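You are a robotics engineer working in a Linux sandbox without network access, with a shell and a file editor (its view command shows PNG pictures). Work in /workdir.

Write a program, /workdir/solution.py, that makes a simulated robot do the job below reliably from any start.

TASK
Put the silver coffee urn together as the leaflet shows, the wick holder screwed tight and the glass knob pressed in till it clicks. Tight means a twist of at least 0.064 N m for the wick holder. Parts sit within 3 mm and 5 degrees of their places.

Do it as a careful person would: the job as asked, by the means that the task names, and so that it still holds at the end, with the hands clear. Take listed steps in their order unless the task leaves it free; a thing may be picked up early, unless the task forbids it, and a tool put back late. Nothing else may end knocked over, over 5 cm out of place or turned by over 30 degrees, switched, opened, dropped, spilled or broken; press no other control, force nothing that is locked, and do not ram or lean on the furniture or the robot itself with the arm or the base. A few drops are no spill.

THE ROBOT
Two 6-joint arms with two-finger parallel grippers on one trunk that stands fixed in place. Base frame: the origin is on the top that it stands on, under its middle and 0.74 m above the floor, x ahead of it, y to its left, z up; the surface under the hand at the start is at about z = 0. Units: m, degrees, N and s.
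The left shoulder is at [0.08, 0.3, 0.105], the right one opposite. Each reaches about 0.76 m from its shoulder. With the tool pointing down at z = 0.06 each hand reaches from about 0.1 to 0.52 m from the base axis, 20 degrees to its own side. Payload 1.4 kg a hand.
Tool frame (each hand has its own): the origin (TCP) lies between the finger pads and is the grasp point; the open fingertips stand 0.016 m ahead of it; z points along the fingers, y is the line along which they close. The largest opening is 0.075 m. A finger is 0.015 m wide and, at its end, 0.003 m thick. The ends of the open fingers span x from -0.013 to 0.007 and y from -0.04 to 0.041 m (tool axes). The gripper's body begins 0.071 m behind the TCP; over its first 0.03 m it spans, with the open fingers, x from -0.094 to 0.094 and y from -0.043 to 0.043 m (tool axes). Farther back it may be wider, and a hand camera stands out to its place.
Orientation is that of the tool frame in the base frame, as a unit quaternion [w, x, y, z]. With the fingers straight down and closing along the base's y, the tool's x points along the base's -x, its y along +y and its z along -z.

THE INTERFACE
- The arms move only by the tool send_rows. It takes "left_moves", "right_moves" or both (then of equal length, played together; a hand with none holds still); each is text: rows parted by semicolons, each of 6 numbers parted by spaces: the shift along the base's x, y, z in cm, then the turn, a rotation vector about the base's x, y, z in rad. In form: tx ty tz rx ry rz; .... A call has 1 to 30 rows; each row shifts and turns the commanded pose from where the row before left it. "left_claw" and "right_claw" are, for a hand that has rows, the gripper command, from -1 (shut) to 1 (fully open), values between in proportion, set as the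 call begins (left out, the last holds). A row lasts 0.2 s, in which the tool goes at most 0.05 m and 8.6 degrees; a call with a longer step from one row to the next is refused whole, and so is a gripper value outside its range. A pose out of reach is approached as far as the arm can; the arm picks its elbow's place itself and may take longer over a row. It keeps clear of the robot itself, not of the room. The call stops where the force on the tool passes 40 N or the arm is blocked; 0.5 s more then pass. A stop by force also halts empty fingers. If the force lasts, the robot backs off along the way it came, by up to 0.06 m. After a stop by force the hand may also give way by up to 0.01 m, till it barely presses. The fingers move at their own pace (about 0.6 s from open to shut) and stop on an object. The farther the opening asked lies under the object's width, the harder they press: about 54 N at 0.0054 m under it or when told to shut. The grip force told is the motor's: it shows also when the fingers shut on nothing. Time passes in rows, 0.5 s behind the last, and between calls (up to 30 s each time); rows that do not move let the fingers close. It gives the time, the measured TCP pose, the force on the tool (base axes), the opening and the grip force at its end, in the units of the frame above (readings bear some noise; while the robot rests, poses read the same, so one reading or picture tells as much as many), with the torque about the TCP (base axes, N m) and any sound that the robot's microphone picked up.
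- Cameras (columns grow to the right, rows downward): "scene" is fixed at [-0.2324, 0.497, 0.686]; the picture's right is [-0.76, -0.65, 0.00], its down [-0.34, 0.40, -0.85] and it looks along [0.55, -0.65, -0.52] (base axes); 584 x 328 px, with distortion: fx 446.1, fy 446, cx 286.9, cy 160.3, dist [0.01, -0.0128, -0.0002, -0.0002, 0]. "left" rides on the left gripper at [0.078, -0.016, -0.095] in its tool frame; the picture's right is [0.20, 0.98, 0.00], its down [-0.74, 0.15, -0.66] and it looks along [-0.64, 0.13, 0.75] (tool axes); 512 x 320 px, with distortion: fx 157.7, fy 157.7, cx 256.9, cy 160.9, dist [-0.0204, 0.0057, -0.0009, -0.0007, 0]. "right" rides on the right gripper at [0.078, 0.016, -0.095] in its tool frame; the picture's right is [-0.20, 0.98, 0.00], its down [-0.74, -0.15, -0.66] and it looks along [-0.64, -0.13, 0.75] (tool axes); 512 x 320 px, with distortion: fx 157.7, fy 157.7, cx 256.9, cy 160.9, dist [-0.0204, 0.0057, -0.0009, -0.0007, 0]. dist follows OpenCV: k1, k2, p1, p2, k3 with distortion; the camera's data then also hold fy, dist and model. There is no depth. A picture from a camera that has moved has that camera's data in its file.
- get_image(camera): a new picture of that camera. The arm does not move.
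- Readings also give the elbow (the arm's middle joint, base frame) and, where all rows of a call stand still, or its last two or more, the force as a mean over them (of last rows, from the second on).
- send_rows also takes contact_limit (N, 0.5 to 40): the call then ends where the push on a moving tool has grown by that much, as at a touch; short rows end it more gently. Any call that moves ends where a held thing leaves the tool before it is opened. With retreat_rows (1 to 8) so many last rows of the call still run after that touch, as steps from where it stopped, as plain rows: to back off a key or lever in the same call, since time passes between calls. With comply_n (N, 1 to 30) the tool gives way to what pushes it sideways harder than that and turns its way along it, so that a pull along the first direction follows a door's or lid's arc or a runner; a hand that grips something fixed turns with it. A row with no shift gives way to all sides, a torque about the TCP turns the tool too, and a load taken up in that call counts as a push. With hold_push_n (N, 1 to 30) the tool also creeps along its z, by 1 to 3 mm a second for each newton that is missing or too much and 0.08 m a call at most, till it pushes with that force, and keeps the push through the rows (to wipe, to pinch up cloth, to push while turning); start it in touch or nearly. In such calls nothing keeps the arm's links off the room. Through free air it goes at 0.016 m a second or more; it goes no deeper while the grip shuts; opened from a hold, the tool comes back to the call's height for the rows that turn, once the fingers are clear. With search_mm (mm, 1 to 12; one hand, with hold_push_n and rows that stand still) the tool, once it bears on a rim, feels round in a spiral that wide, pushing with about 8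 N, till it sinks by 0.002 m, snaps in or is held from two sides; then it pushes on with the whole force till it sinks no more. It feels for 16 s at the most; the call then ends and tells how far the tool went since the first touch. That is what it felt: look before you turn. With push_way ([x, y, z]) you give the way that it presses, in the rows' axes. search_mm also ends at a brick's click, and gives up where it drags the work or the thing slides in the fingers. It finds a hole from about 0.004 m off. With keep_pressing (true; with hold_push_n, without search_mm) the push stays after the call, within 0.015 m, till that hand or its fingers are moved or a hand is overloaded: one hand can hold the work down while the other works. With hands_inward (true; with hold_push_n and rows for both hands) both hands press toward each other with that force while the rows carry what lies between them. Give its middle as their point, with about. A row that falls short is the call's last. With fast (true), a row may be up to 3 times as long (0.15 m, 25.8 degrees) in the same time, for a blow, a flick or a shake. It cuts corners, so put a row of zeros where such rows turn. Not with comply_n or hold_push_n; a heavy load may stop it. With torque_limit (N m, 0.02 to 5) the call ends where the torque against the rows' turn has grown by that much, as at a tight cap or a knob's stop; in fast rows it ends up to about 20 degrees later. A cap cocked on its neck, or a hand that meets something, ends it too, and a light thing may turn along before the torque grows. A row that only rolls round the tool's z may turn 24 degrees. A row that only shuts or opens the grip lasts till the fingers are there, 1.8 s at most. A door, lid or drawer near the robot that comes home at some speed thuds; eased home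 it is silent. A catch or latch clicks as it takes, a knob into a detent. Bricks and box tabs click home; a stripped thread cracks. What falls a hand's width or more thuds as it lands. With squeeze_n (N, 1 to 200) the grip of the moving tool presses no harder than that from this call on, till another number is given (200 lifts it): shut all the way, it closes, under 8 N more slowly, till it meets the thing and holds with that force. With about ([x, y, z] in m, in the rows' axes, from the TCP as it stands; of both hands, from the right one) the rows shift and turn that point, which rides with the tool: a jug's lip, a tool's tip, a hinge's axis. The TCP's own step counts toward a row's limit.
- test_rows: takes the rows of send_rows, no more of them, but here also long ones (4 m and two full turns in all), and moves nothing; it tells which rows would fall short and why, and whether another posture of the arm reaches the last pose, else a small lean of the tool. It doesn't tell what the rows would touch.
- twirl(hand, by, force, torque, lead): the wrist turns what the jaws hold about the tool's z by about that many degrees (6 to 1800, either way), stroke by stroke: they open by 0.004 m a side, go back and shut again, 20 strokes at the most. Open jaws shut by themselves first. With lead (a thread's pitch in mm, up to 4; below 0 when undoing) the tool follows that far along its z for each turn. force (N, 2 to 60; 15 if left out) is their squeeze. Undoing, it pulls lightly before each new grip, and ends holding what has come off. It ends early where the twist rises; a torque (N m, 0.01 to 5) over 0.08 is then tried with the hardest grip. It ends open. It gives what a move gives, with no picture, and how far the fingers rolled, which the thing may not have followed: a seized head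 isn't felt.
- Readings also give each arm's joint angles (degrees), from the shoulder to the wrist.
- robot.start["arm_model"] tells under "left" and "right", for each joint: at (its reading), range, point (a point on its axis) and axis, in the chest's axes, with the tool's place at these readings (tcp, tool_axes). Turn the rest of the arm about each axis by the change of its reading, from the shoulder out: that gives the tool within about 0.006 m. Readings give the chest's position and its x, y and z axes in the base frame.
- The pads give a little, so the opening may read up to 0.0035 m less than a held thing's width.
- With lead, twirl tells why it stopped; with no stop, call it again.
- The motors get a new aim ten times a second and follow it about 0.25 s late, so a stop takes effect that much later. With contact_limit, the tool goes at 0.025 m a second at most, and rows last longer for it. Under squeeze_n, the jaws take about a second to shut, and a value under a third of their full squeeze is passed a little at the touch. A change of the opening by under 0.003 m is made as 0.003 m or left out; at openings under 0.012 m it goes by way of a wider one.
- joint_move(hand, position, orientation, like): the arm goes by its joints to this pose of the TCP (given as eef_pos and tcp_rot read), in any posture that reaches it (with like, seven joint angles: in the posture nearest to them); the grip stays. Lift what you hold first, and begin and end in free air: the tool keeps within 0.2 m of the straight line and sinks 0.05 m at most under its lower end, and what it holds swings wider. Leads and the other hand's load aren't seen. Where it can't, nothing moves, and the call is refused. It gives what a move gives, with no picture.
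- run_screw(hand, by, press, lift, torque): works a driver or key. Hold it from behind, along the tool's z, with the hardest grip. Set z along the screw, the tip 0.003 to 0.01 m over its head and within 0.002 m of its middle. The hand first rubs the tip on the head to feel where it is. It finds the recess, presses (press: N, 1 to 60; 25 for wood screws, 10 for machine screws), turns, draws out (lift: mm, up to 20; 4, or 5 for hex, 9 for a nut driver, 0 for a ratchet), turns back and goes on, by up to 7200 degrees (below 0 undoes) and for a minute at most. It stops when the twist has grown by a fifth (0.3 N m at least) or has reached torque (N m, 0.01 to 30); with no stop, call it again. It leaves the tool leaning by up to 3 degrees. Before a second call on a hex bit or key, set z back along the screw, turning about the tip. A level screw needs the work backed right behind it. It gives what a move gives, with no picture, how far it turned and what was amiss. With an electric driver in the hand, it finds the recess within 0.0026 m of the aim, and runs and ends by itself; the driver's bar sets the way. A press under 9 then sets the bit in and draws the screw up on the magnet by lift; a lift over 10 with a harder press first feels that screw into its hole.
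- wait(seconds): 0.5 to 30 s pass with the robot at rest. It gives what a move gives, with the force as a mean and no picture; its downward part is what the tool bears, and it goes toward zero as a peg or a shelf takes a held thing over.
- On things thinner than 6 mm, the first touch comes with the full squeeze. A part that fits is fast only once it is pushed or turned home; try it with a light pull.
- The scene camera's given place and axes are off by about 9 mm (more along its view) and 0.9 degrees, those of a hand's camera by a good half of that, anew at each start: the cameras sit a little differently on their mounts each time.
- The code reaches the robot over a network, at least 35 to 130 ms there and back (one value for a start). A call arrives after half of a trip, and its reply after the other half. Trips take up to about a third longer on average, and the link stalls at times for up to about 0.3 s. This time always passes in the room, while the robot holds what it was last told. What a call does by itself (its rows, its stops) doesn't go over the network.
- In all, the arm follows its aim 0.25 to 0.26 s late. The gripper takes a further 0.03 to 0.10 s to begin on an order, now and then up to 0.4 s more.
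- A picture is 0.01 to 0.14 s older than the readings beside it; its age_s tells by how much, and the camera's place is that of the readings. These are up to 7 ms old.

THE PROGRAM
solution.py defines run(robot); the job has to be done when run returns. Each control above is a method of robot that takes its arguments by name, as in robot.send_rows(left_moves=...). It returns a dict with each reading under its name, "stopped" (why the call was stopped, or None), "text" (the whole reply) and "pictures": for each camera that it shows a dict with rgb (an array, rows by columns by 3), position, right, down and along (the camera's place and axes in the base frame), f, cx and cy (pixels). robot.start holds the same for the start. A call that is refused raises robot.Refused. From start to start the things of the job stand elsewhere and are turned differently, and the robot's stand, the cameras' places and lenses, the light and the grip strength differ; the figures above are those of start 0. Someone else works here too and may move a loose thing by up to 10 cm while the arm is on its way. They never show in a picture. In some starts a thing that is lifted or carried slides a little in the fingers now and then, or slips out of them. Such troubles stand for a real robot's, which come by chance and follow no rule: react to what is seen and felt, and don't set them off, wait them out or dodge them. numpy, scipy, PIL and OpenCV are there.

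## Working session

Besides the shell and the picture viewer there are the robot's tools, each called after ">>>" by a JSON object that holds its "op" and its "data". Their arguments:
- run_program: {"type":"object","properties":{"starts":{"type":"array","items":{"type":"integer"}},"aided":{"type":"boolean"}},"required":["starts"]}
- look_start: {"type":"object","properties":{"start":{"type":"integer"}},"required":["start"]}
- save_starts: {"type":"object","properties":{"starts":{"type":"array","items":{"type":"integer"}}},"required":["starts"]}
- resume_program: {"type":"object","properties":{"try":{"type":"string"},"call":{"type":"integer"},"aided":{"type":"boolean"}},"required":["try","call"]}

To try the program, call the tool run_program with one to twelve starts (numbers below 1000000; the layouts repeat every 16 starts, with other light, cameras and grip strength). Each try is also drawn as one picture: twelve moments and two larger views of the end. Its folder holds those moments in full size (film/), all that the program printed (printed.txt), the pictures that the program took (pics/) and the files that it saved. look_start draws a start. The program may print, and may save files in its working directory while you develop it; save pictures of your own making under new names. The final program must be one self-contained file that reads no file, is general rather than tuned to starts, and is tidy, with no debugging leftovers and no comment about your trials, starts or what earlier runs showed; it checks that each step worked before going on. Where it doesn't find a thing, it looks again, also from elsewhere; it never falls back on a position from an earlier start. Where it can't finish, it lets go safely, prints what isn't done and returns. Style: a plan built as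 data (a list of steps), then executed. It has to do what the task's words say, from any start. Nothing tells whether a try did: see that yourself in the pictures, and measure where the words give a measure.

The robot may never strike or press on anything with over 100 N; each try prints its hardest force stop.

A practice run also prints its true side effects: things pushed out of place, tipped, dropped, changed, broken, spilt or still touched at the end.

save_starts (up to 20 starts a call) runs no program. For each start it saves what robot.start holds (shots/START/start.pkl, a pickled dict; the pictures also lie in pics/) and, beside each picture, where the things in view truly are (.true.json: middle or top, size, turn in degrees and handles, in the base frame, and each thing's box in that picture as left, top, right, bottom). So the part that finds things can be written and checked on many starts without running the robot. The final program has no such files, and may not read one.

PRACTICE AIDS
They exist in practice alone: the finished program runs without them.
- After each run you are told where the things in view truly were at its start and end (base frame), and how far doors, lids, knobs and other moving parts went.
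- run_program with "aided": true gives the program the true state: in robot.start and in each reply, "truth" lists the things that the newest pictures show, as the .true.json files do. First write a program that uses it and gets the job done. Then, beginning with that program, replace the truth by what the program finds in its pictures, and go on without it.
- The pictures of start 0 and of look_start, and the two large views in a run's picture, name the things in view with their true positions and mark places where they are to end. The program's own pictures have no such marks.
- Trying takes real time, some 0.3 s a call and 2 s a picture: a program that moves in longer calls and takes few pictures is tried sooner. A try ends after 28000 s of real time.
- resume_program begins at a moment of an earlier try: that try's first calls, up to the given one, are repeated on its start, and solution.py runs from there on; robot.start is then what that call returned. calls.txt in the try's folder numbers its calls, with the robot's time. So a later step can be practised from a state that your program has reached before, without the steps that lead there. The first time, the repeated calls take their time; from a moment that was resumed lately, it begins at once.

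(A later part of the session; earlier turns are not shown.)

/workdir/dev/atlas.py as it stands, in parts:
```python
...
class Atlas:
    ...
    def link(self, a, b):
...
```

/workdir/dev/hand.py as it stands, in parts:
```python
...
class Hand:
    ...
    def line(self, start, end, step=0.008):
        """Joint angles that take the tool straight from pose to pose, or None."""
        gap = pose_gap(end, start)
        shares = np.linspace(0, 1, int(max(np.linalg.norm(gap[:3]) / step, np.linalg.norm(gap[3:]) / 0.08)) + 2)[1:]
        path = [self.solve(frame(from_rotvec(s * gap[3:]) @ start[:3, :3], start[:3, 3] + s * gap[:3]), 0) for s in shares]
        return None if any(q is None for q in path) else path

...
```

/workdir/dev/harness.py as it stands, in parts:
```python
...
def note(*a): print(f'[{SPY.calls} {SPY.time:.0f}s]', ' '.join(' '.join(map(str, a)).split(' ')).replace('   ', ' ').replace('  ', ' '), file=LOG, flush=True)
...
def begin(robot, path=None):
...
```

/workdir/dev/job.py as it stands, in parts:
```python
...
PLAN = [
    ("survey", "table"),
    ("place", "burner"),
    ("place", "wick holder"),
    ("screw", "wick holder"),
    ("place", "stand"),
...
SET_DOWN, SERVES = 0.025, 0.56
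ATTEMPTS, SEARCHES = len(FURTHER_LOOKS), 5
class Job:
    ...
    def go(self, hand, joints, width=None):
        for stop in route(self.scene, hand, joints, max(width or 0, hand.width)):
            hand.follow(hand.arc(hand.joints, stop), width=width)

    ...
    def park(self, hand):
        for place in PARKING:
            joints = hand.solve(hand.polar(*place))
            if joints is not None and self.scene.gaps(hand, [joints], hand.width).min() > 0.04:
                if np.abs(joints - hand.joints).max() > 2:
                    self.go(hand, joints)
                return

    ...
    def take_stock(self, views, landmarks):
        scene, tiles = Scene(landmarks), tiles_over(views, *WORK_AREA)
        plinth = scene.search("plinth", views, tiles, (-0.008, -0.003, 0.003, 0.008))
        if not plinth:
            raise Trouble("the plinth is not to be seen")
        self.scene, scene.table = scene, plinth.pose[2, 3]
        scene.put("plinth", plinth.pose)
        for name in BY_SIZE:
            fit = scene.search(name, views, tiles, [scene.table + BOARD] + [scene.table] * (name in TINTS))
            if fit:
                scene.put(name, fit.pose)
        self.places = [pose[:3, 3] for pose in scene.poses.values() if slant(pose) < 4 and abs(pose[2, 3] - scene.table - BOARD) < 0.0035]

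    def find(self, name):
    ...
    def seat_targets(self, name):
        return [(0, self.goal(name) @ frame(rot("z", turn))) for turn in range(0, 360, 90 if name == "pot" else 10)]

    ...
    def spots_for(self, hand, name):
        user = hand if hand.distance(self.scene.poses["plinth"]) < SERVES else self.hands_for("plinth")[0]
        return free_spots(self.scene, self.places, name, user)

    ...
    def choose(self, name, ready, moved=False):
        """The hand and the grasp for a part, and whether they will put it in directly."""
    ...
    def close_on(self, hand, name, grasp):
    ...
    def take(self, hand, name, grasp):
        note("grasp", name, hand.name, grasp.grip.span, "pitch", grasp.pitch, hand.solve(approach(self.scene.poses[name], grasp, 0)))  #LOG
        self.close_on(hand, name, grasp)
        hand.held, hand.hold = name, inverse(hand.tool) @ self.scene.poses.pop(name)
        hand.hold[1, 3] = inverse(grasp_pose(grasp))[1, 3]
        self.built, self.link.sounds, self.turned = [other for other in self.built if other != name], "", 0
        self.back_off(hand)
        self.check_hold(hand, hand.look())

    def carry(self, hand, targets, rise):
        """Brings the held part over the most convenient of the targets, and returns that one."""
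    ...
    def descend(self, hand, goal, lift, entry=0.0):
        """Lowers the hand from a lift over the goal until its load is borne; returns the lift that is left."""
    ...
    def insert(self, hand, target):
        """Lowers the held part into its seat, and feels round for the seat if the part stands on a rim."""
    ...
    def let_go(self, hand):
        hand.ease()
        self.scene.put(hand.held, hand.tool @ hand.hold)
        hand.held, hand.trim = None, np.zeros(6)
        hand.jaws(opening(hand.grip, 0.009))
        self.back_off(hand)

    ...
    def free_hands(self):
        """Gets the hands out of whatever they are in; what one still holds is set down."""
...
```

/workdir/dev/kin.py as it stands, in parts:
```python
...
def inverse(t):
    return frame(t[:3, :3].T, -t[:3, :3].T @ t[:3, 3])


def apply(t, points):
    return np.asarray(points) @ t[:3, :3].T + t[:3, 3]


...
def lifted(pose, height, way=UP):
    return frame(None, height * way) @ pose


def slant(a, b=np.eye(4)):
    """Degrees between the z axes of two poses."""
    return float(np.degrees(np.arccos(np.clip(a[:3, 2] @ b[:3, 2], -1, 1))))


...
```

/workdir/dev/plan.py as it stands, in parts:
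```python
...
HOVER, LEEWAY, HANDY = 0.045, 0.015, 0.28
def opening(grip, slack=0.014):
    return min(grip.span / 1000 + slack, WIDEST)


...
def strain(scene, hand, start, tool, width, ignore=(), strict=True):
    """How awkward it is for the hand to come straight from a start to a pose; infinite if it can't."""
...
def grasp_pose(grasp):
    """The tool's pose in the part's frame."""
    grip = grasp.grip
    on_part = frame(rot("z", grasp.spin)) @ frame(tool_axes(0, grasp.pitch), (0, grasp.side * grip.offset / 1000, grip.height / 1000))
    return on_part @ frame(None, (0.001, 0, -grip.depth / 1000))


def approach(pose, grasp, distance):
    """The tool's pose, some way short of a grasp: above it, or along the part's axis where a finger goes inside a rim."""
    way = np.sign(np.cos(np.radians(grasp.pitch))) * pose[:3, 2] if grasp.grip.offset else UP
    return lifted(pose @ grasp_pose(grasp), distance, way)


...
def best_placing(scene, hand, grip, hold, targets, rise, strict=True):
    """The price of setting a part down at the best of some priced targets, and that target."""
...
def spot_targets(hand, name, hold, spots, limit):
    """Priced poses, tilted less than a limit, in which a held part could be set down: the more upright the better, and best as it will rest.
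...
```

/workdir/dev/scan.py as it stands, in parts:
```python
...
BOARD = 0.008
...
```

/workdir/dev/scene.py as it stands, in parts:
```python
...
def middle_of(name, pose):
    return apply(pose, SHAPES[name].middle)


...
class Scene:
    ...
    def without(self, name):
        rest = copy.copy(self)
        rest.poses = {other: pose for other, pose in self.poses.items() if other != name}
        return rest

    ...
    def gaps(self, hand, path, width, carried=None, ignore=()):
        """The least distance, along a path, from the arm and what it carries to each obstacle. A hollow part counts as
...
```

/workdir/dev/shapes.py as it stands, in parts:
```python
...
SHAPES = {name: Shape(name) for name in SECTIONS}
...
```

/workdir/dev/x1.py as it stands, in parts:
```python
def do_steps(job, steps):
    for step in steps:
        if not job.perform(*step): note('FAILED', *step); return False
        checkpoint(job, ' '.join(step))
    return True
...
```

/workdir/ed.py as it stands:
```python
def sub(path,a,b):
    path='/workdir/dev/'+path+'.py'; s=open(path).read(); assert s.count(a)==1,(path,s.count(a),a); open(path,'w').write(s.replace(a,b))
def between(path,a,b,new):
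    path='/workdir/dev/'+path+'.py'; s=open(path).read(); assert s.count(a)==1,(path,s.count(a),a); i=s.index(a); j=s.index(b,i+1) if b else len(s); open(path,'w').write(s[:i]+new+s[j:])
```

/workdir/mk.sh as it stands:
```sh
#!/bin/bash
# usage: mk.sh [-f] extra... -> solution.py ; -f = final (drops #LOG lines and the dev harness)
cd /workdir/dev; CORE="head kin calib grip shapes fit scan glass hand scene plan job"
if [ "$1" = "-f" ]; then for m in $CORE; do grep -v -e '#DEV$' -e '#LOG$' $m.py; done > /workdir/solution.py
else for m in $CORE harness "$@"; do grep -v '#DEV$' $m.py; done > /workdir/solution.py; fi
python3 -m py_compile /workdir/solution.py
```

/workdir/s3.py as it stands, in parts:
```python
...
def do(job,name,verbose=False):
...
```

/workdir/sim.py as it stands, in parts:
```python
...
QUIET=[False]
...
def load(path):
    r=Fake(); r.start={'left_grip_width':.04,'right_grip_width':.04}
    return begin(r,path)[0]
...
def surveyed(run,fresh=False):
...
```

```bash
cd /workdir; cat > /tmp/t.py <<'E'
import sys; sys.path.insert(0,'/workdir')
from s3 import *
job,S=surveyed('runs/019_start37'); job.legs=[]
print(do(job,'burner'))
hand,grasp,direct=job.choose('wick holder',True); print(grasp, list(job.scene.poses))
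pose=job.scene.poses['wick holder']
for p in (0,-5,5):
    g=grasp._replace(pitch=p); path=hand.line(approach(pose,g,HOVER),approach(pose,g,0),.012)
    print(p,job.scene.gaps(hand,path,opening(g.grip))*1000, strain(job.scene,hand,approach(pose,g,HOVER),approach(pose,g,0),opening(g.grip)))
    hold=inverse(grasp_pose(g)); o=job.scene.without('wick holder'); pr,t=best_placing(o,hand,g.grip,hold,job.seat_targets('wick holder'),.024)
    path=hand.line(lifted(t,.024)@inverse(hold),t@inverse(hold),.012); print('   ',pr,o.gaps(hand,path,opening(g.grip,.009))*1000)
job=load('runs/031_start158/ck_168.pkl'); job.legs=[]; QUIET[0]=False
hand=[h for h in job.hands if h.held][0]; job.link.reading[hand.name+'_grip_width']=.044
print({n:middle_of(n,p)*1000 for n,p in job.scene.poses.items()})
t=job.carry(hand,spot_targets(hand,'burner',hand.hold,job.spots_for(hand,'burner'),180),SET_DOWN)
path=hand.line(lifted(t,.024)@inverse(hand.hold),t@inverse(hand.hold),.012); print(job.scene.gaps(hand,path,opening(hand.grip,.009))*1000)
E
python3 /tmp/t.py 2>&1 | cut -c1-500
```

```text
burn l0(1,74)
Grasp(grip=Grip(span=26, height=6.5, depth=12, offset=0, pitch=0, squeeze=30), spin=290.53393983449774, pitch=-5, side=1) ['plinth', 'pot', 'stand', 'lid', 'basket', 'spreader', 'stem', 'wick holder', 'knob', 'burner']
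0 [60.  60.  60.  60.   2.3 25.6 60.   5.6 60.  60.  60.  60.  60.   7.  60.  60. ] 4.445516062232675
    0.5144131562688115 [60.  60.  60.  60.  27.8 60.  21.3 60.  60.  60.  60.  60.  60.  60.   8.8]
-5 [60.  60.  60.  60.   1.9 20.6 60.  11.6 60.  60.  60.  60.  60.   7.  60.  60. ] 3.54393918421845
    0.5856590399538334 [60.  60.  60.  60.  27.4 60.  21.  60.  60.  60.  59.7 60.  60.  60.   8.4]
5 [60.  60.  60.  60.   1.8 30.5 60.  -1.3 60.  60.  60.  60.  60.   7.  60.  60. ] inf
    0.611482658466385 [60.  60.  60.  60.  27.2 60.  20.7 60.  60.  60.  60.  60.  60.  60.   8.2]
{'plinth': array([260.5, 100.4,   5. ]), 'pot': array([349.4, 320.8,  49.1]), 'stand': array([194.6, 358.9,  38.5]), 'lid': array([325.4, -62.1,  22.7]), 'basket': array([179.2, -42.8,  22. ]), 'spreader': array([ 234.9, -168.9,   13.5]), 'stem': array([ 216.3, -256.9,   54.4]), 'wick holder': array([331.4, 205.3,  16.9]), 'knob': array([ 299.7, -167.9,   19.8])}
    placing burner 7.52 tilt 17 [275.4 338.3  13.2] [ 11.6 -13.3 136.5  44.4  -7.6 -30. ]
[60.  38.2 50.9 60.  13.5 60.  60.   5.6 14.2 60.  60.  60.  60.  60.  60. ]
```

```bash
cd /workdir; cat > /tmp/t.py <<'E'
import sys; sys.path.insert(0,'/workdir')
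from s3 import *
job=load('runs/031_start158/ck_168.pkl'); job.legs=[]; QUIET[0]=False
hand=[h for h in job.hands if h.held][0]; job.link.reading[hand.name+'_grip_width']=.044
print(np.array(job.places)*1000)
for price,spot in sorted(job.spots_for(hand,'burner'),key=first):
    p,t=best_placing(job.scene,hand,hand.grip,hand.hold,spot_targets(hand,'burner',hand.hold,[(price,spot)],180),SET_DOWN,False)
    if t is None: print(spot*1000,round(price,1),'none'); continue
    path=hand.line(lifted(t,.024)@inverse(hand.hold),t@inverse(hand.hold),.012)
    print(spot*1000,round(price,1),round(p,1),round(slant(t)),job.scene.gaps(hand,path,opening(hand.grip,.009))*1000)
E
python3 /tmp/t.py 2>&1 | cut -c1-200; sed -n 22,36p runs/031_start158/log.txt | cut -c1-170
```

```text
[[ 348.5  320.8    5.8]
 [ 194.2  359.2    7.5]
 [ 325.1  -62.1    6.3]
 [ 234.7 -168.9    7. ]
 [ 215.5 -256.8    9.4]
 [ 331.4  205.3    6.4]
 [ 299.7 -167.9    6.3]]
[271.3 340.    6.6] 3.3 7.5 17 [60.  38.2 50.9 60.  13.5 60.  60.   5.6 14.2 60.  60.  60.  60.  60.  60. ]
[95 119s] inspect burner score 0.58 [61. 49.] at [192.6 211.6 7.8] tilt 0.8 moved [-1.2 1.2 -0.3] [5.8 7.3 2.8] true@95 [198. 213. 23.] yaw 25.0 tilt 0
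[103 119s] grasp burner left 44.8 pitch 0 [-30.4 -10.1 136.1 55.1 -0. 10.5]
[109 132s] hover burner score 0.65 [65.] at [193.1 212.1 7.6] tilt 0.6 moved [ 0.4 0.5 -0.2] [-0.3 -0.1 0. ] true@109 [198. 213. 23.] yaw 25.0 tilt 0
[114 141s] held burner score 0.62 [62.] at [-0.7 0.5 25.4] tilt 179.5 moved [-0.2 0.5 0.4] [-0.4 -0. 0. ] 
[117 142s] DROP burner at 2 of 6 [218.1 181.9 34.2]
[119 146s] TROUBLE place burner dropped on purpose
[120 146s]   true@120 [225. 178. 15.] yaw 18.0 tilt 0
[120 146s] CHECKPOINT trouble
[134 157s] inspect burner score 0.11 [15. 9. 8.] at [249.2 138.8 6.6] tilt 16.6 moved [ 5. -3.1 0.6] [-10.7 -12.7 3.6] true@134 [225. 178. 15.] yaw 18.0 tilt 0
[134 157s] search burner False [0.56, 0.53, 0.29, 0.22] 1.0 0.56 [219.1 176. -0.5] 1.1
[146 166s] inspect burner score 0.52 [45. 52. 48.] at [219.5 176.6 -0.8] tilt 1.6 moved [ 0.4 0.6 -0.3] [ 0.7 0.1 -13.4] true@146 [225. 178. 15.] yaw 18.0 tilt 0
[154 166s] grasp burner left 44.8 pitch 0 [-40.1 1.1 128.3 52.5 -0. -12.9]
[158 176s] hover burner score 0.50 [50.] at [219. 176.7 -1.6] tilt 1.8 moved [-0.5 0.1 -0.8] [-0. 0.2 0. ] true@158 [225. 178. 15.] yaw 18.0 tilt 0
[162 182s] held burner score 0.61 [61.] at [-2.2 0.6 24.3] tilt 178.5 moved [-1.3 0.6 0.1] [-0.3 -1.4 -0. ] 
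[163 182s] placing burner 2.9 tilt 0 [260.7 100.4 6. ] [-41. 16.3 108.8 56.5 -1.1 21. ]
```

```bash
cd /workdir; cat > /tmp/e.py <<'E'
import sys; sys.path.insert(0,'/workdir')
from ed import *
sub('job','''        self.places = [pose[:3, 3] for pose in scene.poses.values() if slant(pose) < 4 and abs(pose[2, 3] - scene.table - BOARD) < 0.0035]
''','''                self.note_place(name)

    def note_place(self, name):
        """Keeps in mind a level place on a board, where a part could be set down."""
        pose = self.scene.poses[name]
        taken = self.places + [self.scene.poses["plinth"][:3, 3]]
        if slant(pose) < 4 and abs(pose[2, 3] - self.scene.table - BOARD) < 0.0035 and cdist([pose[:3, 3]], taken).min() > 0.03:
            self.places.append(pose[:3, 3])
''')
sub('job','''        self.scene, scene.table = scene, plinth.pose[2, 3]
''','''        self.scene, self.places, scene.table = scene, [], plinth.pose[2, 3]
''')
sub('job','''        self.close_on(hand, name, grasp)
        hand.held''','''        self.close_on(hand, name, grasp)
        self.note_place(name)
        hand.held''')
E
python3 /tmp/e.py; grep -n -A22 'def take_stock' dev/job.py; cat dev/x1.py; grep -n 'BOARD *=' dev/*.py | head -3; grep -h ' burner \[' runs/031_start158/log.txt | head -2 | cut -c1-160
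```

```text
131:    def take_stock(self, views, landmarks):
132-        scene, tiles = Scene(landmarks), tiles_over(views, *WORK_AREA)
133-        plinth = scene.search("plinth", views, tiles, (-0.008, -0.003, 0.003, 0.008))
134-        if not plinth:
135-            raise Trouble("the plinth is not to be seen")
136-        self.scene, self.places, scene.table = scene, [], plinth.pose[2, 3]
137-        scene.put("plinth", plinth.pose)
138-        for name in BY_SIZE:
139-            fit = scene.search(name, views, tiles, [scene.table + BOARD] + [scene.table] * (name in TINTS))
140-            if fit:
141-                scene.put(name, fit.pose)
142-                self.note_place(name)
143-
144-    def note_place(self, name):
145-        """Keeps in mind a level place on a board, where a part could be set down."""
146-        pose = self.scene.poses[name]
147-        taken = self.places + [self.scene.poses["plinth"][:3, 3]]
148-        if slant(pose) < 4 and abs(pose[2, 3] - self.scene.table - BOARD) < 0.0035 and cdist([pose[:3, 3]], taken).min() > 0.03:
149-            self.places.append(pose[:3, 3])
150-
151-    def find(self, name):
152-        """Looks for a lost part, from near the place where it was last seen and then from everywhere."""
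153-        scene, views = self.scene, []
def do_steps(job, steps):
    for step in steps:
        if not job.perform(*step): note('FAILED', *step); return False
        checkpoint(job, ' '.join(step))
    return True
def run(robot):
    job, _ = begin(robot)
    try: note('DONE' if do_steps(job, PLAN) else job.give_up([]))
    except Exception: note(traceback.format_exc()[-1200:])
dev/scan.py:4:BOARD = 0.008
[80 80s]  burner [192.1 211.8 23. ] tilt 8.5 true@70 [198. 213. 23.] yaw 25.0 tilt 0
[287 315s] LEFT burner [0. 0. 0.] 12.1
```

```bash
cd /workdir; cat > /tmp/e.py <<'E'
import sys; sys.path.insert(0,'/workdir')
from ed import *
between('job','''    def give_up(self, steps):''','''        print("not done:"''','''    def unload(self, hand):
        """Lowers a part that can't be taken anywhere else until it rests, and lets it go."""
        lift = apply(hand.tool @ hand.hold, SHAPES[hand.held].skin)[:, 2].min() - self.scene.table
        self.descend(hand, lifted(hand.tool, -lift), lift)
        self.let_go(hand)

    def give_up(self, steps):
        with suppress(Trouble):
            self.free_hands()
        for hand in self.hands:
            with suppress(Trouble):
                if hand.held:
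                    self.unload(hand)
                self.park(hand)
''')
E
cat ed.py; python3 /tmp/e.py; tail -32 dev/job.py
```

```text
def sub(path,a,b):
    path='/workdir/dev/'+path+'.py'; s=open(path).read(); assert s.count(a)==1,(path,s.count(a),a); open(path,'w').write(s.replace(a,b))
def between(path,a,b,new):
    path='/workdir/dev/'+path+'.py'; s=open(path).read(); assert s.count(a)==1,(path,s.count(a),a); i=s.index(a); j=s.index(b,i+1) if b else len(s); open(path,'w').write(s[:i]+new+s[j:])
                    self.doubt = False
                    self.review()
                getattr(self, action)(name)
                return True
            except Trouble as trouble:
                print(f"{action} the {name}: {trouble}")
                note("TROUBLE", action, name, trouble); peek(name); checkpoint(self, "trouble")  #LOG
        return False

    def unload(self, hand):
        """Lowers a part that can't be taken anywhere else until it rests, and lets it go."""
        lift = apply(hand.tool @ hand.hold, SHAPES[hand.held].skin)[:, 2].min() - self.scene.table
        self.descend(hand, lifted(hand.tool, -lift), lift)
        self.let_go(hand)

    def give_up(self, steps):
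        with suppress(Trouble):
            self.free_hands()
        for hand in self.hands:
            with suppress(Trouble):
                if hand.held:
                    self.unload(hand)
                self.park(hand)
        print("not done:", ", ".join(f"{action} the {name}" for action, name in steps))


def run(robot):
    job = Job(robot)
    for k, step in enumerate(PLAN):
        if not job.perform(*step):
            return job.give_up(PLAN[k:])
    print("the urn is put together")
```

```bash
cd /workdir; sed -i 's/            except Trouble as trouble:\n                print(f"{action}/X/' dev/job.py; grep -n -e DROP -e TROUBLE -e CHECKPOINT runs/031_start144/log.txt | cut -c1-120 | tail -12; ls runs/031_start144 | head -30 | tr '\n' ' '; cat dev/x5.py | head -30; cat dev/x10.py
```

```text
167:[612 671s] CHECKPOINT place basket
172:[740 712s] DROP spreader at 13 of 16 [ 298.5 -344.3 189. ]
174:[742 715s] TROUBLE place spreader dropped on purpose
176:[743 715s] CHECKPOINT trouble
180:[755 722s] CHECKPOINT place spreader
198:[840 793s] CHECKPOINT place lid
204:[925 851s] DROP knob at 13 of 16 [ 350.9 -319. 186.3]
206:[927 854s] TROUBLE place knob dropped on purpose
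208:[928 854s] CHECKPOINT trouble
250:[1310 1150s] CHECKPOINT place knob
270:[1331 1176s] CHECKPOINT press knob
271:[1335 1180s] CHECKPOINT leave urn
calls.pkl calls.txt ck_118.pkl ck_1310.pkl ck_1331.pkl ck_1335.pkl ck_184.pkl ck_241.pkl ck_301.pkl ck_372.pkl ck_439.pkl ck_496.pkl ck_612.pkl ck_743.pkl ck_755.pkl ck_840.pkl ck_86.pkl ck_928.pkl film film.png fits.pkl log.txt moves.txt ov pics printed.txt solution.py survey.pkl def run(robot):
    job, _ = begin(robot)
    rng = np.random.default_rng(int(1e4 * abs(robot.start['left_eef_pos'][0] + robot.start['right_eef_pos'][1])))
    out = []
    for hand in job.hands:
        q0 = hand.motors
        for k in range(260):
            inward = rng.uniform(-40, 100); z = rng.uniform(0.01, 0.1) if rng.random() < .6 else rng.uniform(0.1, 0.28); turn = rng.uniform(-80, 80) * rng.random(); pitch = rng.uniform(-35, 75); roll = rng.normal(0, 8)
            poses = [hand.polar(inward, r, z, turn, pitch, roll) for r in np.arange(0.40, 0.04, -0.01)]
            qs = [solve_joints(hand.name, p) for p in poses]
            ok = [q is not None and hand.room(q) > 1 for q in qs]
            if not any(ok): continue
            i = ok.index(True); j = i
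            while j + 1 < len(ok) and ok[j + 1]: j += 1
            if j - i < 2: continue
            path = [forward(hand.name, q) for q in np.linspace(q0, qs[i], 9)[1:]] + [poses[j]]
            prev = forward(hand.name, q0); rows = []
            for p in path:
                rows.append(' '.join('%.5f' % x for x in pose_gap(p, prev) * np.repeat([100, 1], 3))); prev = p
            try: r = robot.test_rows(**{hand.name + '_moves': ';'.join(rows)})
            except robot.Refused as e: r = {'text': 'REFUSED ' + str(e)}
            out.append((hand.name, poses[i], poses[j], r['text']))
        pickle.dump(out, open('probe.pkl', 'wb'))
_carry = Job.carry
def run(robot):
    job, _ = begin(robot)
    rng = np.random.default_rng(int(robot.start['pictures']['left']['rgb'].sum()))
    drops = ['burner'] + list(rng.choice(['wick holder', 'stand', 'pot', 'stem', 'basket', 'spreader', 'lid', 'knob'], 2, replace=False))
    def carry(self, hand, targets, rise):
        name = hand.held
        if name in drops and rise != SET_DOWN or name == 'burner' and name in drops:
            drops.remove(name)
            price, target = best_placing(self.scene, hand, hand.grip, hand.hold, targets, rise, strict=False)
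            legs = [hand.joints] + route(self.scene, hand, hand.reach(lifted(target, rise) @ inverse(hand.hold)), hand.width)
            path = [q for a, b in zip(legs, legs[1:]) for q in hand.arc(a, b)]
            k = int(len(path) * rng.random()**1.5)
            if k: hand.follow(path[:k])
            note('DROP', name, 'at %d of %d' % (k, len(path)), (hand.tool @ hand.hold)[:3, 3] * 1000)
            with suppress(Trouble): hand.follow(path[k:k + 2] + [path[min(k + 1, len(path) - 1)]] * 2, width=hand.width + 0.008)
            hand.jaws(0.0)
            raise Trouble('dropped on purpose')
        return _carry(self, hand, targets, rise)
    Job.carry = carry
    try: note('DONE' if do_steps(job, PLAN) else job.give_up([]))
    except Exception: note(traceback.format_exc()[-1200:])
```

```bash
cd /workdir; cat > dev/x11.py <<'E'
def run(robot):
    t = robot.start['time_s']
    path, name = ('/workdir/runs/031_start144/ck_743.pkl', 'spreader') if t > 500 else ('/workdir/runs/031_start158/ck_168.pkl', 'burner')
    job, _ = begin(robot, path)
    if name == 'burner': job.places.append(np.array([0.1926, 0.2116, 0.0078]))
    k = PLAN.index(('place', name))
    try:
        job.free_hands()
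        note('DONE' if do_steps(job, PLAN[k:k + 2]) else job.give_up([]))
    except Exception: note(traceback.format_exc()[-1200:])
E
./mk.sh x1 x11
```

```text
(no output)
```

>>> {"op": "resume_program", "data": {"try": "031_start144", "call": 743, "aided": true}}

```text
start 144: the program ran to its end; ended at 825 s after 126 calls; force stops 0; side effects: none; picture: runs/032_start144/film.png
truly, at the start (base frame, m): urn plinth middle [0.275, -0.305, 0.007], turned -84.0 degrees; spirit burner middle [0.354, -0.181, 0.023], turned 178.0 degrees; urn stand middle [0.229, -0.038, 0.039], turned -82.0 degrees; urn pot middle [0.338, -0.06, 0.052], turned -172.0 degrees; pump stem middle [0.317, -0.656, 0.053], turned 57.0 degrees; coffee basket middle [0.206, -0.429, 0.024], turned -108.0 degrees; spreader plate middle [0.196, -0.568, 0.014], turned -47.0 degrees; urn lid middle [0.355, -0.485, 0.025], turned -90.0 degrees; wick holder middle [0.286, -0.202, 0.019], turned -72.0 degrees; glass knob middle [0.291, -0.571, 0.022], turned 28.0 degrees; red napkin middle [0.315, 0.264, 0.022], its own corners [[0.302, 0.245, 0.001], [0.382, 0.198, 0.009], [0.361, 0.274, 0.041], [0.213, 0.362, 0.001]], 22% lying open; gallery rail middle [0.57, 0.316, 0.021], turned 0.0 degrees; gallery rail middle [0.57, 0.273, 0.021], turned 0.0 degrees; gallery rail middle [0.57, 0.359, 0.021], turned 0.0 degrees; gallery rail middle [0.57, 0.23, 0.021], turned 0.0 degrees; basket board middle [0.305, -0.545, 0.004], turned -90.0 degrees
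truly, at the end (base frame, m): urn plinth middle [0.275, -0.305, 0.007], turned -84.0 degrees; spirit burner middle [0.276, -0.305, 0.023], turned 167.0 degrees; urn stand middle [0.275, -0.304, 0.039], turned -148.0 degrees; urn pot middle [0.29, -0.295, 0.107], turned 121.0 degrees; coffee basket middle [0.277, -0.304, 0.125], turned -59.0 degrees; spreader plate middle [0.281, -0.376, 0.008], turned 11.0 degrees; urn lid middle [0.355, -0.485, 0.025], turned -90.0 degrees; glass knob middle [0.291, -0.571, 0.022], turned 28.0 degrees; red napkin middle [0.315, 0.264, 0.022], its own corners [[0.302, 0.245, 0.001], [0.382, 0.198, 0.009], [0.361, 0.274, 0.041], [0.213, 0.362, 0.001]], 22% lying open; basket board middle [0.305, -0.545, 0.004], turned -90.0 degrees; gallery rail middle [0.57, 0.359, 0.021], turned 0.0 degrees; gallery rail middle [0.57, 0.316, 0.021], turned 0.0 degrees; gallery rail middle [0.57, 0.273, 0.021], turned 0.0 degrees; gallery rail middle [0.57, 0.23, 0.021], turned 0.0 degrees; urn leaflet middle [0.582, -0.316, 0.133], turned -91.0 degrees; pot board middle [0.286, -0.088, 0.004], turned -82.0 degrees
place the spreader: there is no way to take the spreader
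place the spreader: there is no way to take the spreader
place the spreader: there is no way to take the spreader
place the spreader: there is no way to take the spreader
place the spreader: there is no way to take the spreader
place the spreader: there is no way to take the spreader
not done:
```

>>> {"op": "resume_program", "data": {"try": "031_start158", "call": 168, "aided": true}}

```text
start 158: the program ran to its end; ended at 339 s after 118 calls; force stops 0; side effects: none; picture: runs/033_start158/film.png
truly, at the start (base frame, m): urn plinth middle [0.267, 0.103, 0.007], turned -91.0 degrees; urn stand middle [0.197, 0.36, 0.039], turned 96.0 degrees; urn pot middle [0.353, 0.341, 0.052], turned 179.0 degrees; pump stem middle [0.227, -0.255, 0.053], turned -8.0 degrees; coffee basket middle [0.188, -0.042, 0.022], turned 8.0 degrees; spreader plate middle [0.245, -0.167, 0.015], turned -90.0 degrees; urn lid middle [0.334, -0.059, 0.025], turned 162.0 degrees; wick holder middle [0.337, 0.209, 0.019], turned 138.0 degrees; glass knob middle [0.309, -0.165, 0.022], turned -51.0 degrees; pot board middle [0.297, 0.321, 0.004], turned -91.0 degrees; folded t-shirt middle [0.565, -0.36, 0.031], turned 91.0 degrees; folded t-shirt middle [0.555, -0.364, 0.01], turned 89.0 degrees; basket board middle [0.305, -0.145, 0.004], turned -90.0 degrees; sailboat t-shirt middle [0.296, -0.497, 0.032], its own corners (two of the hem, then the upper outer ends) [[0.3, -0.576, 0.001], [0.292, -0.504, 0.001], [0.394, -0.448, 0.001], [0.219, -0.552, 0.001]], the middle of its top edge [0.318, -0.413, 0.005], 21% lying open; urn leaflet middle [0.565, 0.102, 0.133], turned -85.0 degrees; napkin holder middle [0.558, 0.47, 0.011], turned -90.0 degrees
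truly, at the end (base frame, m): urn plinth middle [0.299, 0.05, 0.007], turned -92.0 degrees; spirit burner middle [0.298, 0.051, 0.023], turned 31.0 degrees; urn stand middle [0.197, 0.36, 0.039], turned 96.0 degrees; urn pot middle [0.353, 0.341, 0.052], turned 179.0 degrees; pump stem middle [0.227, -0.255, 0.053], turned -8.0 degrees; coffee basket middle [0.188, -0.042, 0.022], turned 8.0 degrees; spreader plate middle [0.245, -0.167, 0.015], turned -90.0 degrees; urn lid middle [0.334, -0.059, 0.025], turned 162.0 degrees; wick holder middle [0.298, 0.051, 0.044], turned 108.0 degrees; glass knob middle [0.309, -0.165, 0.022], turned -51.0 degrees; sailboat t-shirt middle [0.296, -0.497, 0.032], its own corners (two of the hem, then the upper outer ends) [[0.3, -0.576, 0.001], [0.292, -0.504, 0.001], [0.394, -0.448, 0.001], [0.219, -0.552, 0.001]], the middle of its top edge [0.318, -0.413, 0.005], 21% lying open; basket board middle [0.305, -0.145, 0.004], turned -90.0 degrees; urn leaflet middle [0.565, 0.102, 0.133], turned -85.0 degrees; pot board middle [0.297, 0.321, 0.004], turned -91.0 degrees; folded t-shirt middle [0.565, -0.36, 0.031], turned 91.0 degrees; folded t-shirt middle [0.555, -0.364, 0.01], turned 89.0 degrees
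```

```bash
cd /workdir
./mk.sh -f; wc solution.py; python3 - <<'E'
import ast,re,collections
src=open('/workdir/solution.py').read(); T=ast.parse(src)
words=collections.Counter(re.findall(r'[A-Za-z_]\w*',src))
names=set()
for n in ast.walk(T):
    if isinstance(n,(ast.FunctionDef,ast.ClassDef)): names.add(n.name)
    if isinstance(n,ast.Name) and isinstance(n.ctx,ast.Store): names.add(n.id)
    if isinstance(n,ast.Attribute) and isinstance(n.ctx,ast.Store): names.add(n.attr)
    if isinstance(n,ast.alias): names.add((n.asname or n.name))
    if isinstance(n,ast.arg): names.add(n.arg)
print('once:',[n for n in names if words[n]==1])
import builtins
loads={n.id for n in ast.walk(T) if isinstance(n,ast.Name) and isinstance(n.ctx,ast.Load)}
print('undefined:',loads-names-set(dir(builtins))-{h.name for h in ast.walk(T) if isinstance(h,ast.ExceptHandler)})
print('longest',max(map(len,src.split('\n'))), sum(len(l)>140 for l in src.split('\n')))
E
sed -n 1,200p solution.py
```

```text
  2011  12785 105096 solution.py
once: ['lag']
undefined: set()
longest 158 17
import copy
import heapq
import re
from collections import namedtuple
from contextlib import suppress
from itertools import groupby, product

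import cv2
import numpy as np
from scipy import ndimage, sparse
from scipy.spatial import ConvexHull
from scipy.spatial.distance import cdist
from scipy.spatial.transform import Rotation

# ---------------------------------------------------------------- geometry
UP = np.array([0.0, 0.0, 1.0])
FINGERS_DOWN = np.diag([-1.0, 1.0, -1.0])


def rot(axis, degrees):
    c, s = np.cos(np.radians(degrees)), np.sin(np.radians(degrees))
    if axis == "x":
        return np.array([[1, 0, 0], [0, c, -s], [0, s, c]])
    if axis == "y":
        return np.array([[c, 0, s], [0, 1, 0], [-s, 0, c]])
    return np.array([[c, -s, 0], [s, c, 0], [0, 0, 1]])


def from_rotvec(v):
    return Rotation.from_rotvec(v).as_matrix()


def to_rotvec(m):
    return Rotation.from_matrix(m).as_rotvec()


def unit(v):
    v = np.asarray(v, float)
    return v / np.linalg.norm(v)


def frame(rotation=None, origin=(0.0, 0.0, 0.0)):
    t = np.eye(4)
    if rotation is not None:
        t[:3, :3] = rotation
    t[:3, 3] = origin
    return t


def inverse(t):
    return frame(t[:3, :3].T, -t[:3, :3].T @ t[:3, 3])


def apply(t, points):
    return np.asarray(points) @ t[:3, :3].T + t[:3, 3]


def wrap(degrees):
    return (degrees + 180.0) % 360.0 - 180.0


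def lifted(pose, height, way=UP):
    return frame(None, height * way) @ pose


def slant(a, b=np.eye(4)):
    """Degrees between the z axes of two poses."""
    return float(np.degrees(np.arccos(np.clip(a[:3, 2] @ b[:3, 2], -1, 1))))


def levelled(pose, up=UP):
    """The pose tipped about its origin until its z axis points up."""
    axis = np.cross(pose[:3, 2], up)
    angle = np.arctan2(np.linalg.norm(axis), pose[:3, 2] @ up)
    return frame(from_rotvec(angle * unit(axis + 1e-12 * pose[:3, 0])) @ pose[:3, :3], pose[:3, 3])


def tool_axes(heading, pitch=0.0):
    """Fingers down, then raised by pitch toward the heading; the jaws close level."""
    return rot("z", heading) @ rot("y", -pitch) @ FINGERS_DOWN


# -------------------------------------------------------------- kinematics
SIDE = {"left": 1.0, "right": -1.0}
UPPER_ARM, FOREARM, WRIST_DROP = 0.264, np.array([0.245, 0.0, 0.06]), 0.074
WRIST_TO_TCP = np.array([-0.044, 0.0, -0.1663])
JOINT_RANGE = np.array([[-148, 148], [-88, 118], [2, 158], [-88, 88], [-88, 88], [-118, 118]], float)


def arm_base(hand):
    return np.array([0.06, 0.3 * SIDE[hand], 0.105])


def joints_of(reading, hand):
    a, s = reading[hand + "_joint angles"], SIDE[hand]
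    return np.array([-s * a[0], a[1], a[3], a[4], s * (a[5] - 90.0), s * a[6]])


def links(hand, q):
    """Frames of shoulder, elbow, wrist pitch, wrist yaw, roll and tool."""
    shoulder = frame(rot("z", q[0]), arm_base(hand)) @ frame(rot("y", q[1]), (0.02, 0, 0))
    elbow = shoulder @ frame(rot("y", q[2] - 90), (0, 0, UPPER_ARM))
    pitch = elbow @ frame(rot("y", q[3] - 90), FOREARM)
    yaw = pitch @ frame(rot("x", q[4]), (0, 0, -WRIST_DROP))
    roll = yaw @ frame(rot("z", q[5]))
    return shoulder, elbow, pitch, yaw, roll, roll @ frame(FINGERS_DOWN, WRIST_TO_TCP)


def forward(hand, q):
    return links(hand, q)[-1]


def solve_joints(hand, tool):
    """Joint angles for a tool pose, or None where the arm is too short."""
    roll = tool[:3, :3] @ FINGERS_DOWN
    wrist = tool[:3, 3] - roll @ WRIST_TO_TCP - arm_base(hand)
    heading = np.degrees(np.arctan2(wrist[1], wrist[0]))
    local = rot("z", -heading) @ roll
    lean = np.degrees(np.arctan2(local[0, 2], local[2, 2]))
    side = -np.degrees(np.arcsin(np.clip(local[1, 2], -1, 1)))
    spin = np.degrees(np.arctan2(local[1, 0], local[1, 1]))
    x, _, z = rot("z", -heading) @ wrist + WRIST_DROP * rot("y", lean)[:, 2] - (0.02, 0, 0)
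    fore, span = np.linalg.norm(FOREARM), np.hypot(x, z)
    if not abs(UPPER_ARM - fore) + 0.02 < span < UPPER_ARM + fore - 0.004:
        return None
    shoulder = np.degrees(np.arctan2(x, z) - np.arccos((UPPER_ARM**2 + span**2 - fore**2) / (2 * UPPER_ARM * span)))
    bend = np.degrees(np.arccos((span**2 - UPPER_ARM**2 - fore**2) / (2 * UPPER_ARM * fore)))
    elbow = bend + np.degrees(np.arctan2(FOREARM[2], FOREARM[0]))
    return np.array([heading, shoulder, elbow, lean - shoulder - elbow + 180, side, spin])


def tool_reading(reading, hand):
    w, x, y, z = reading[hand + "_tcp_rot"]
    return frame(Rotation.from_quat([x, y, z, w]).as_matrix(), reading[hand + "_eef_pos"])


def jacobian(hand, q, point):
    """Shift of a point on the hand (m) and turn of the hand (rad) for each degree of each joint."""
    shoulder, elbow, pitch, yaw, roll, _ = links(hand, q)
    origins = np.array([arm_base(hand)] + [f[:3, 3] for f in (shoulder, elbow, pitch, yaw, roll)])
    axes = np.array([UP, shoulder[:3, 1], elbow[:3, 1], pitch[:3, 1], yaw[:3, 0], roll[:3, 2]])
    return np.radians(np.vstack([np.cross(axes, point - origins).T, axes.T]))


def gravity_torques(hand, q, load):
    """Rough torque (N m) of the links' weight, and of a held load (kg, place in the tool frame), at each joint."""
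    shoulder, elbow, pitch, yaw, roll, tool = links(hand, q)
    masses = [(1.2, apply(shoulder, (0, 0, 0.132))), (1.0, apply(elbow, (0.12, 0, 0.05))),
              (0.4, apply(pitch, (0, 0, -0.05))), (0.35, apply(yaw, (0, 0, -0.02))),
              (0.6, apply(roll, (-0.02, 0, -0.08))), (load[0], apply(tool, load[1]))]
    torques = np.zeros(6)
    for i, (mass, place) in enumerate(masses):
        torques[:i + 2] += np.degrees(-9.81 * mass * jacobian(hand, q, place)[2, :i + 2])
    return torques


def pose_gap(a, b):
    """Shift and rotation vector, in base axes, that take pose b to pose a."""
    return np.r_[a[:3, 3] - b[:3, 3], to_rotvec(a[:3, :3] @ b[:3, :3].T)]


def motor_angles(reading, hand):
    """Joint angles, sharpened by the finer reading of the tool's pose."""
    q = joints_of(reading, hand)
    tool = forward(hand, q)
    weight = np.repeat([1 / 0.00012, 1 / 0.001], 3)
    j = jacobian(hand, q, tool[:3, 3]) * weight[:, None]
    gap = pose_gap(tool_reading(reading, hand), tool) * weight
    return q + np.linalg.solve(j.T @ j + np.eye(6) / 0.045**2, j.T @ gap)

# ------------------------------------------------------------------ cameras
def camera_pose(picture):
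    u, _, vt = np.linalg.svd(np.array([picture["right"], picture["down"], picture["along"]]).T)
    return frame(u @ vt, picture["position"])


class View:
    """A hand camera's picture, with the motors' state at the time."""

    def __init__(self, picture, arm, motors, flank, load, width):
        self.rgb = np.ascontiguousarray(picture["rgb"])
        self.size = np.array(self.rgb.shape[1::-1])
        self.focal = np.array([picture["f"], picture.get("fy", picture["f"])], float)
        self.middle = np.array([picture["cx"], picture["cy"]], float) - 0.5
        self.dist = np.array(picture.get("dist", np.zeros(5)), float)
        self.arm, self.motors, self.flank, self.width = arm, motors, flank, width
        self.torques = gravity_torques(arm.name, motors, load)
        self.slack = np.zeros(6)
        self.hidden = np.zeros(self.rgb.shape[:2], bool)
        self.place()

    def place(self):
        self.joints = self.motors + self.arm.bend(self.torques, self.flank) + self.slack
        self.tool = self.arm.foot @ forward(self.arm.name, self.joints)
        self.pose = self.tool @ self.arm.mount

    def pixels(self, points):
        """Pixels of points given in the camera's frame; far outside the picture if behind it."""
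        depth = np.maximum(points[..., 2], 1e-3)
        x, y = np.clip(points[..., 0] / depth, -9, 9), np.clip(points[..., 1] / depth, -9, 9)
```

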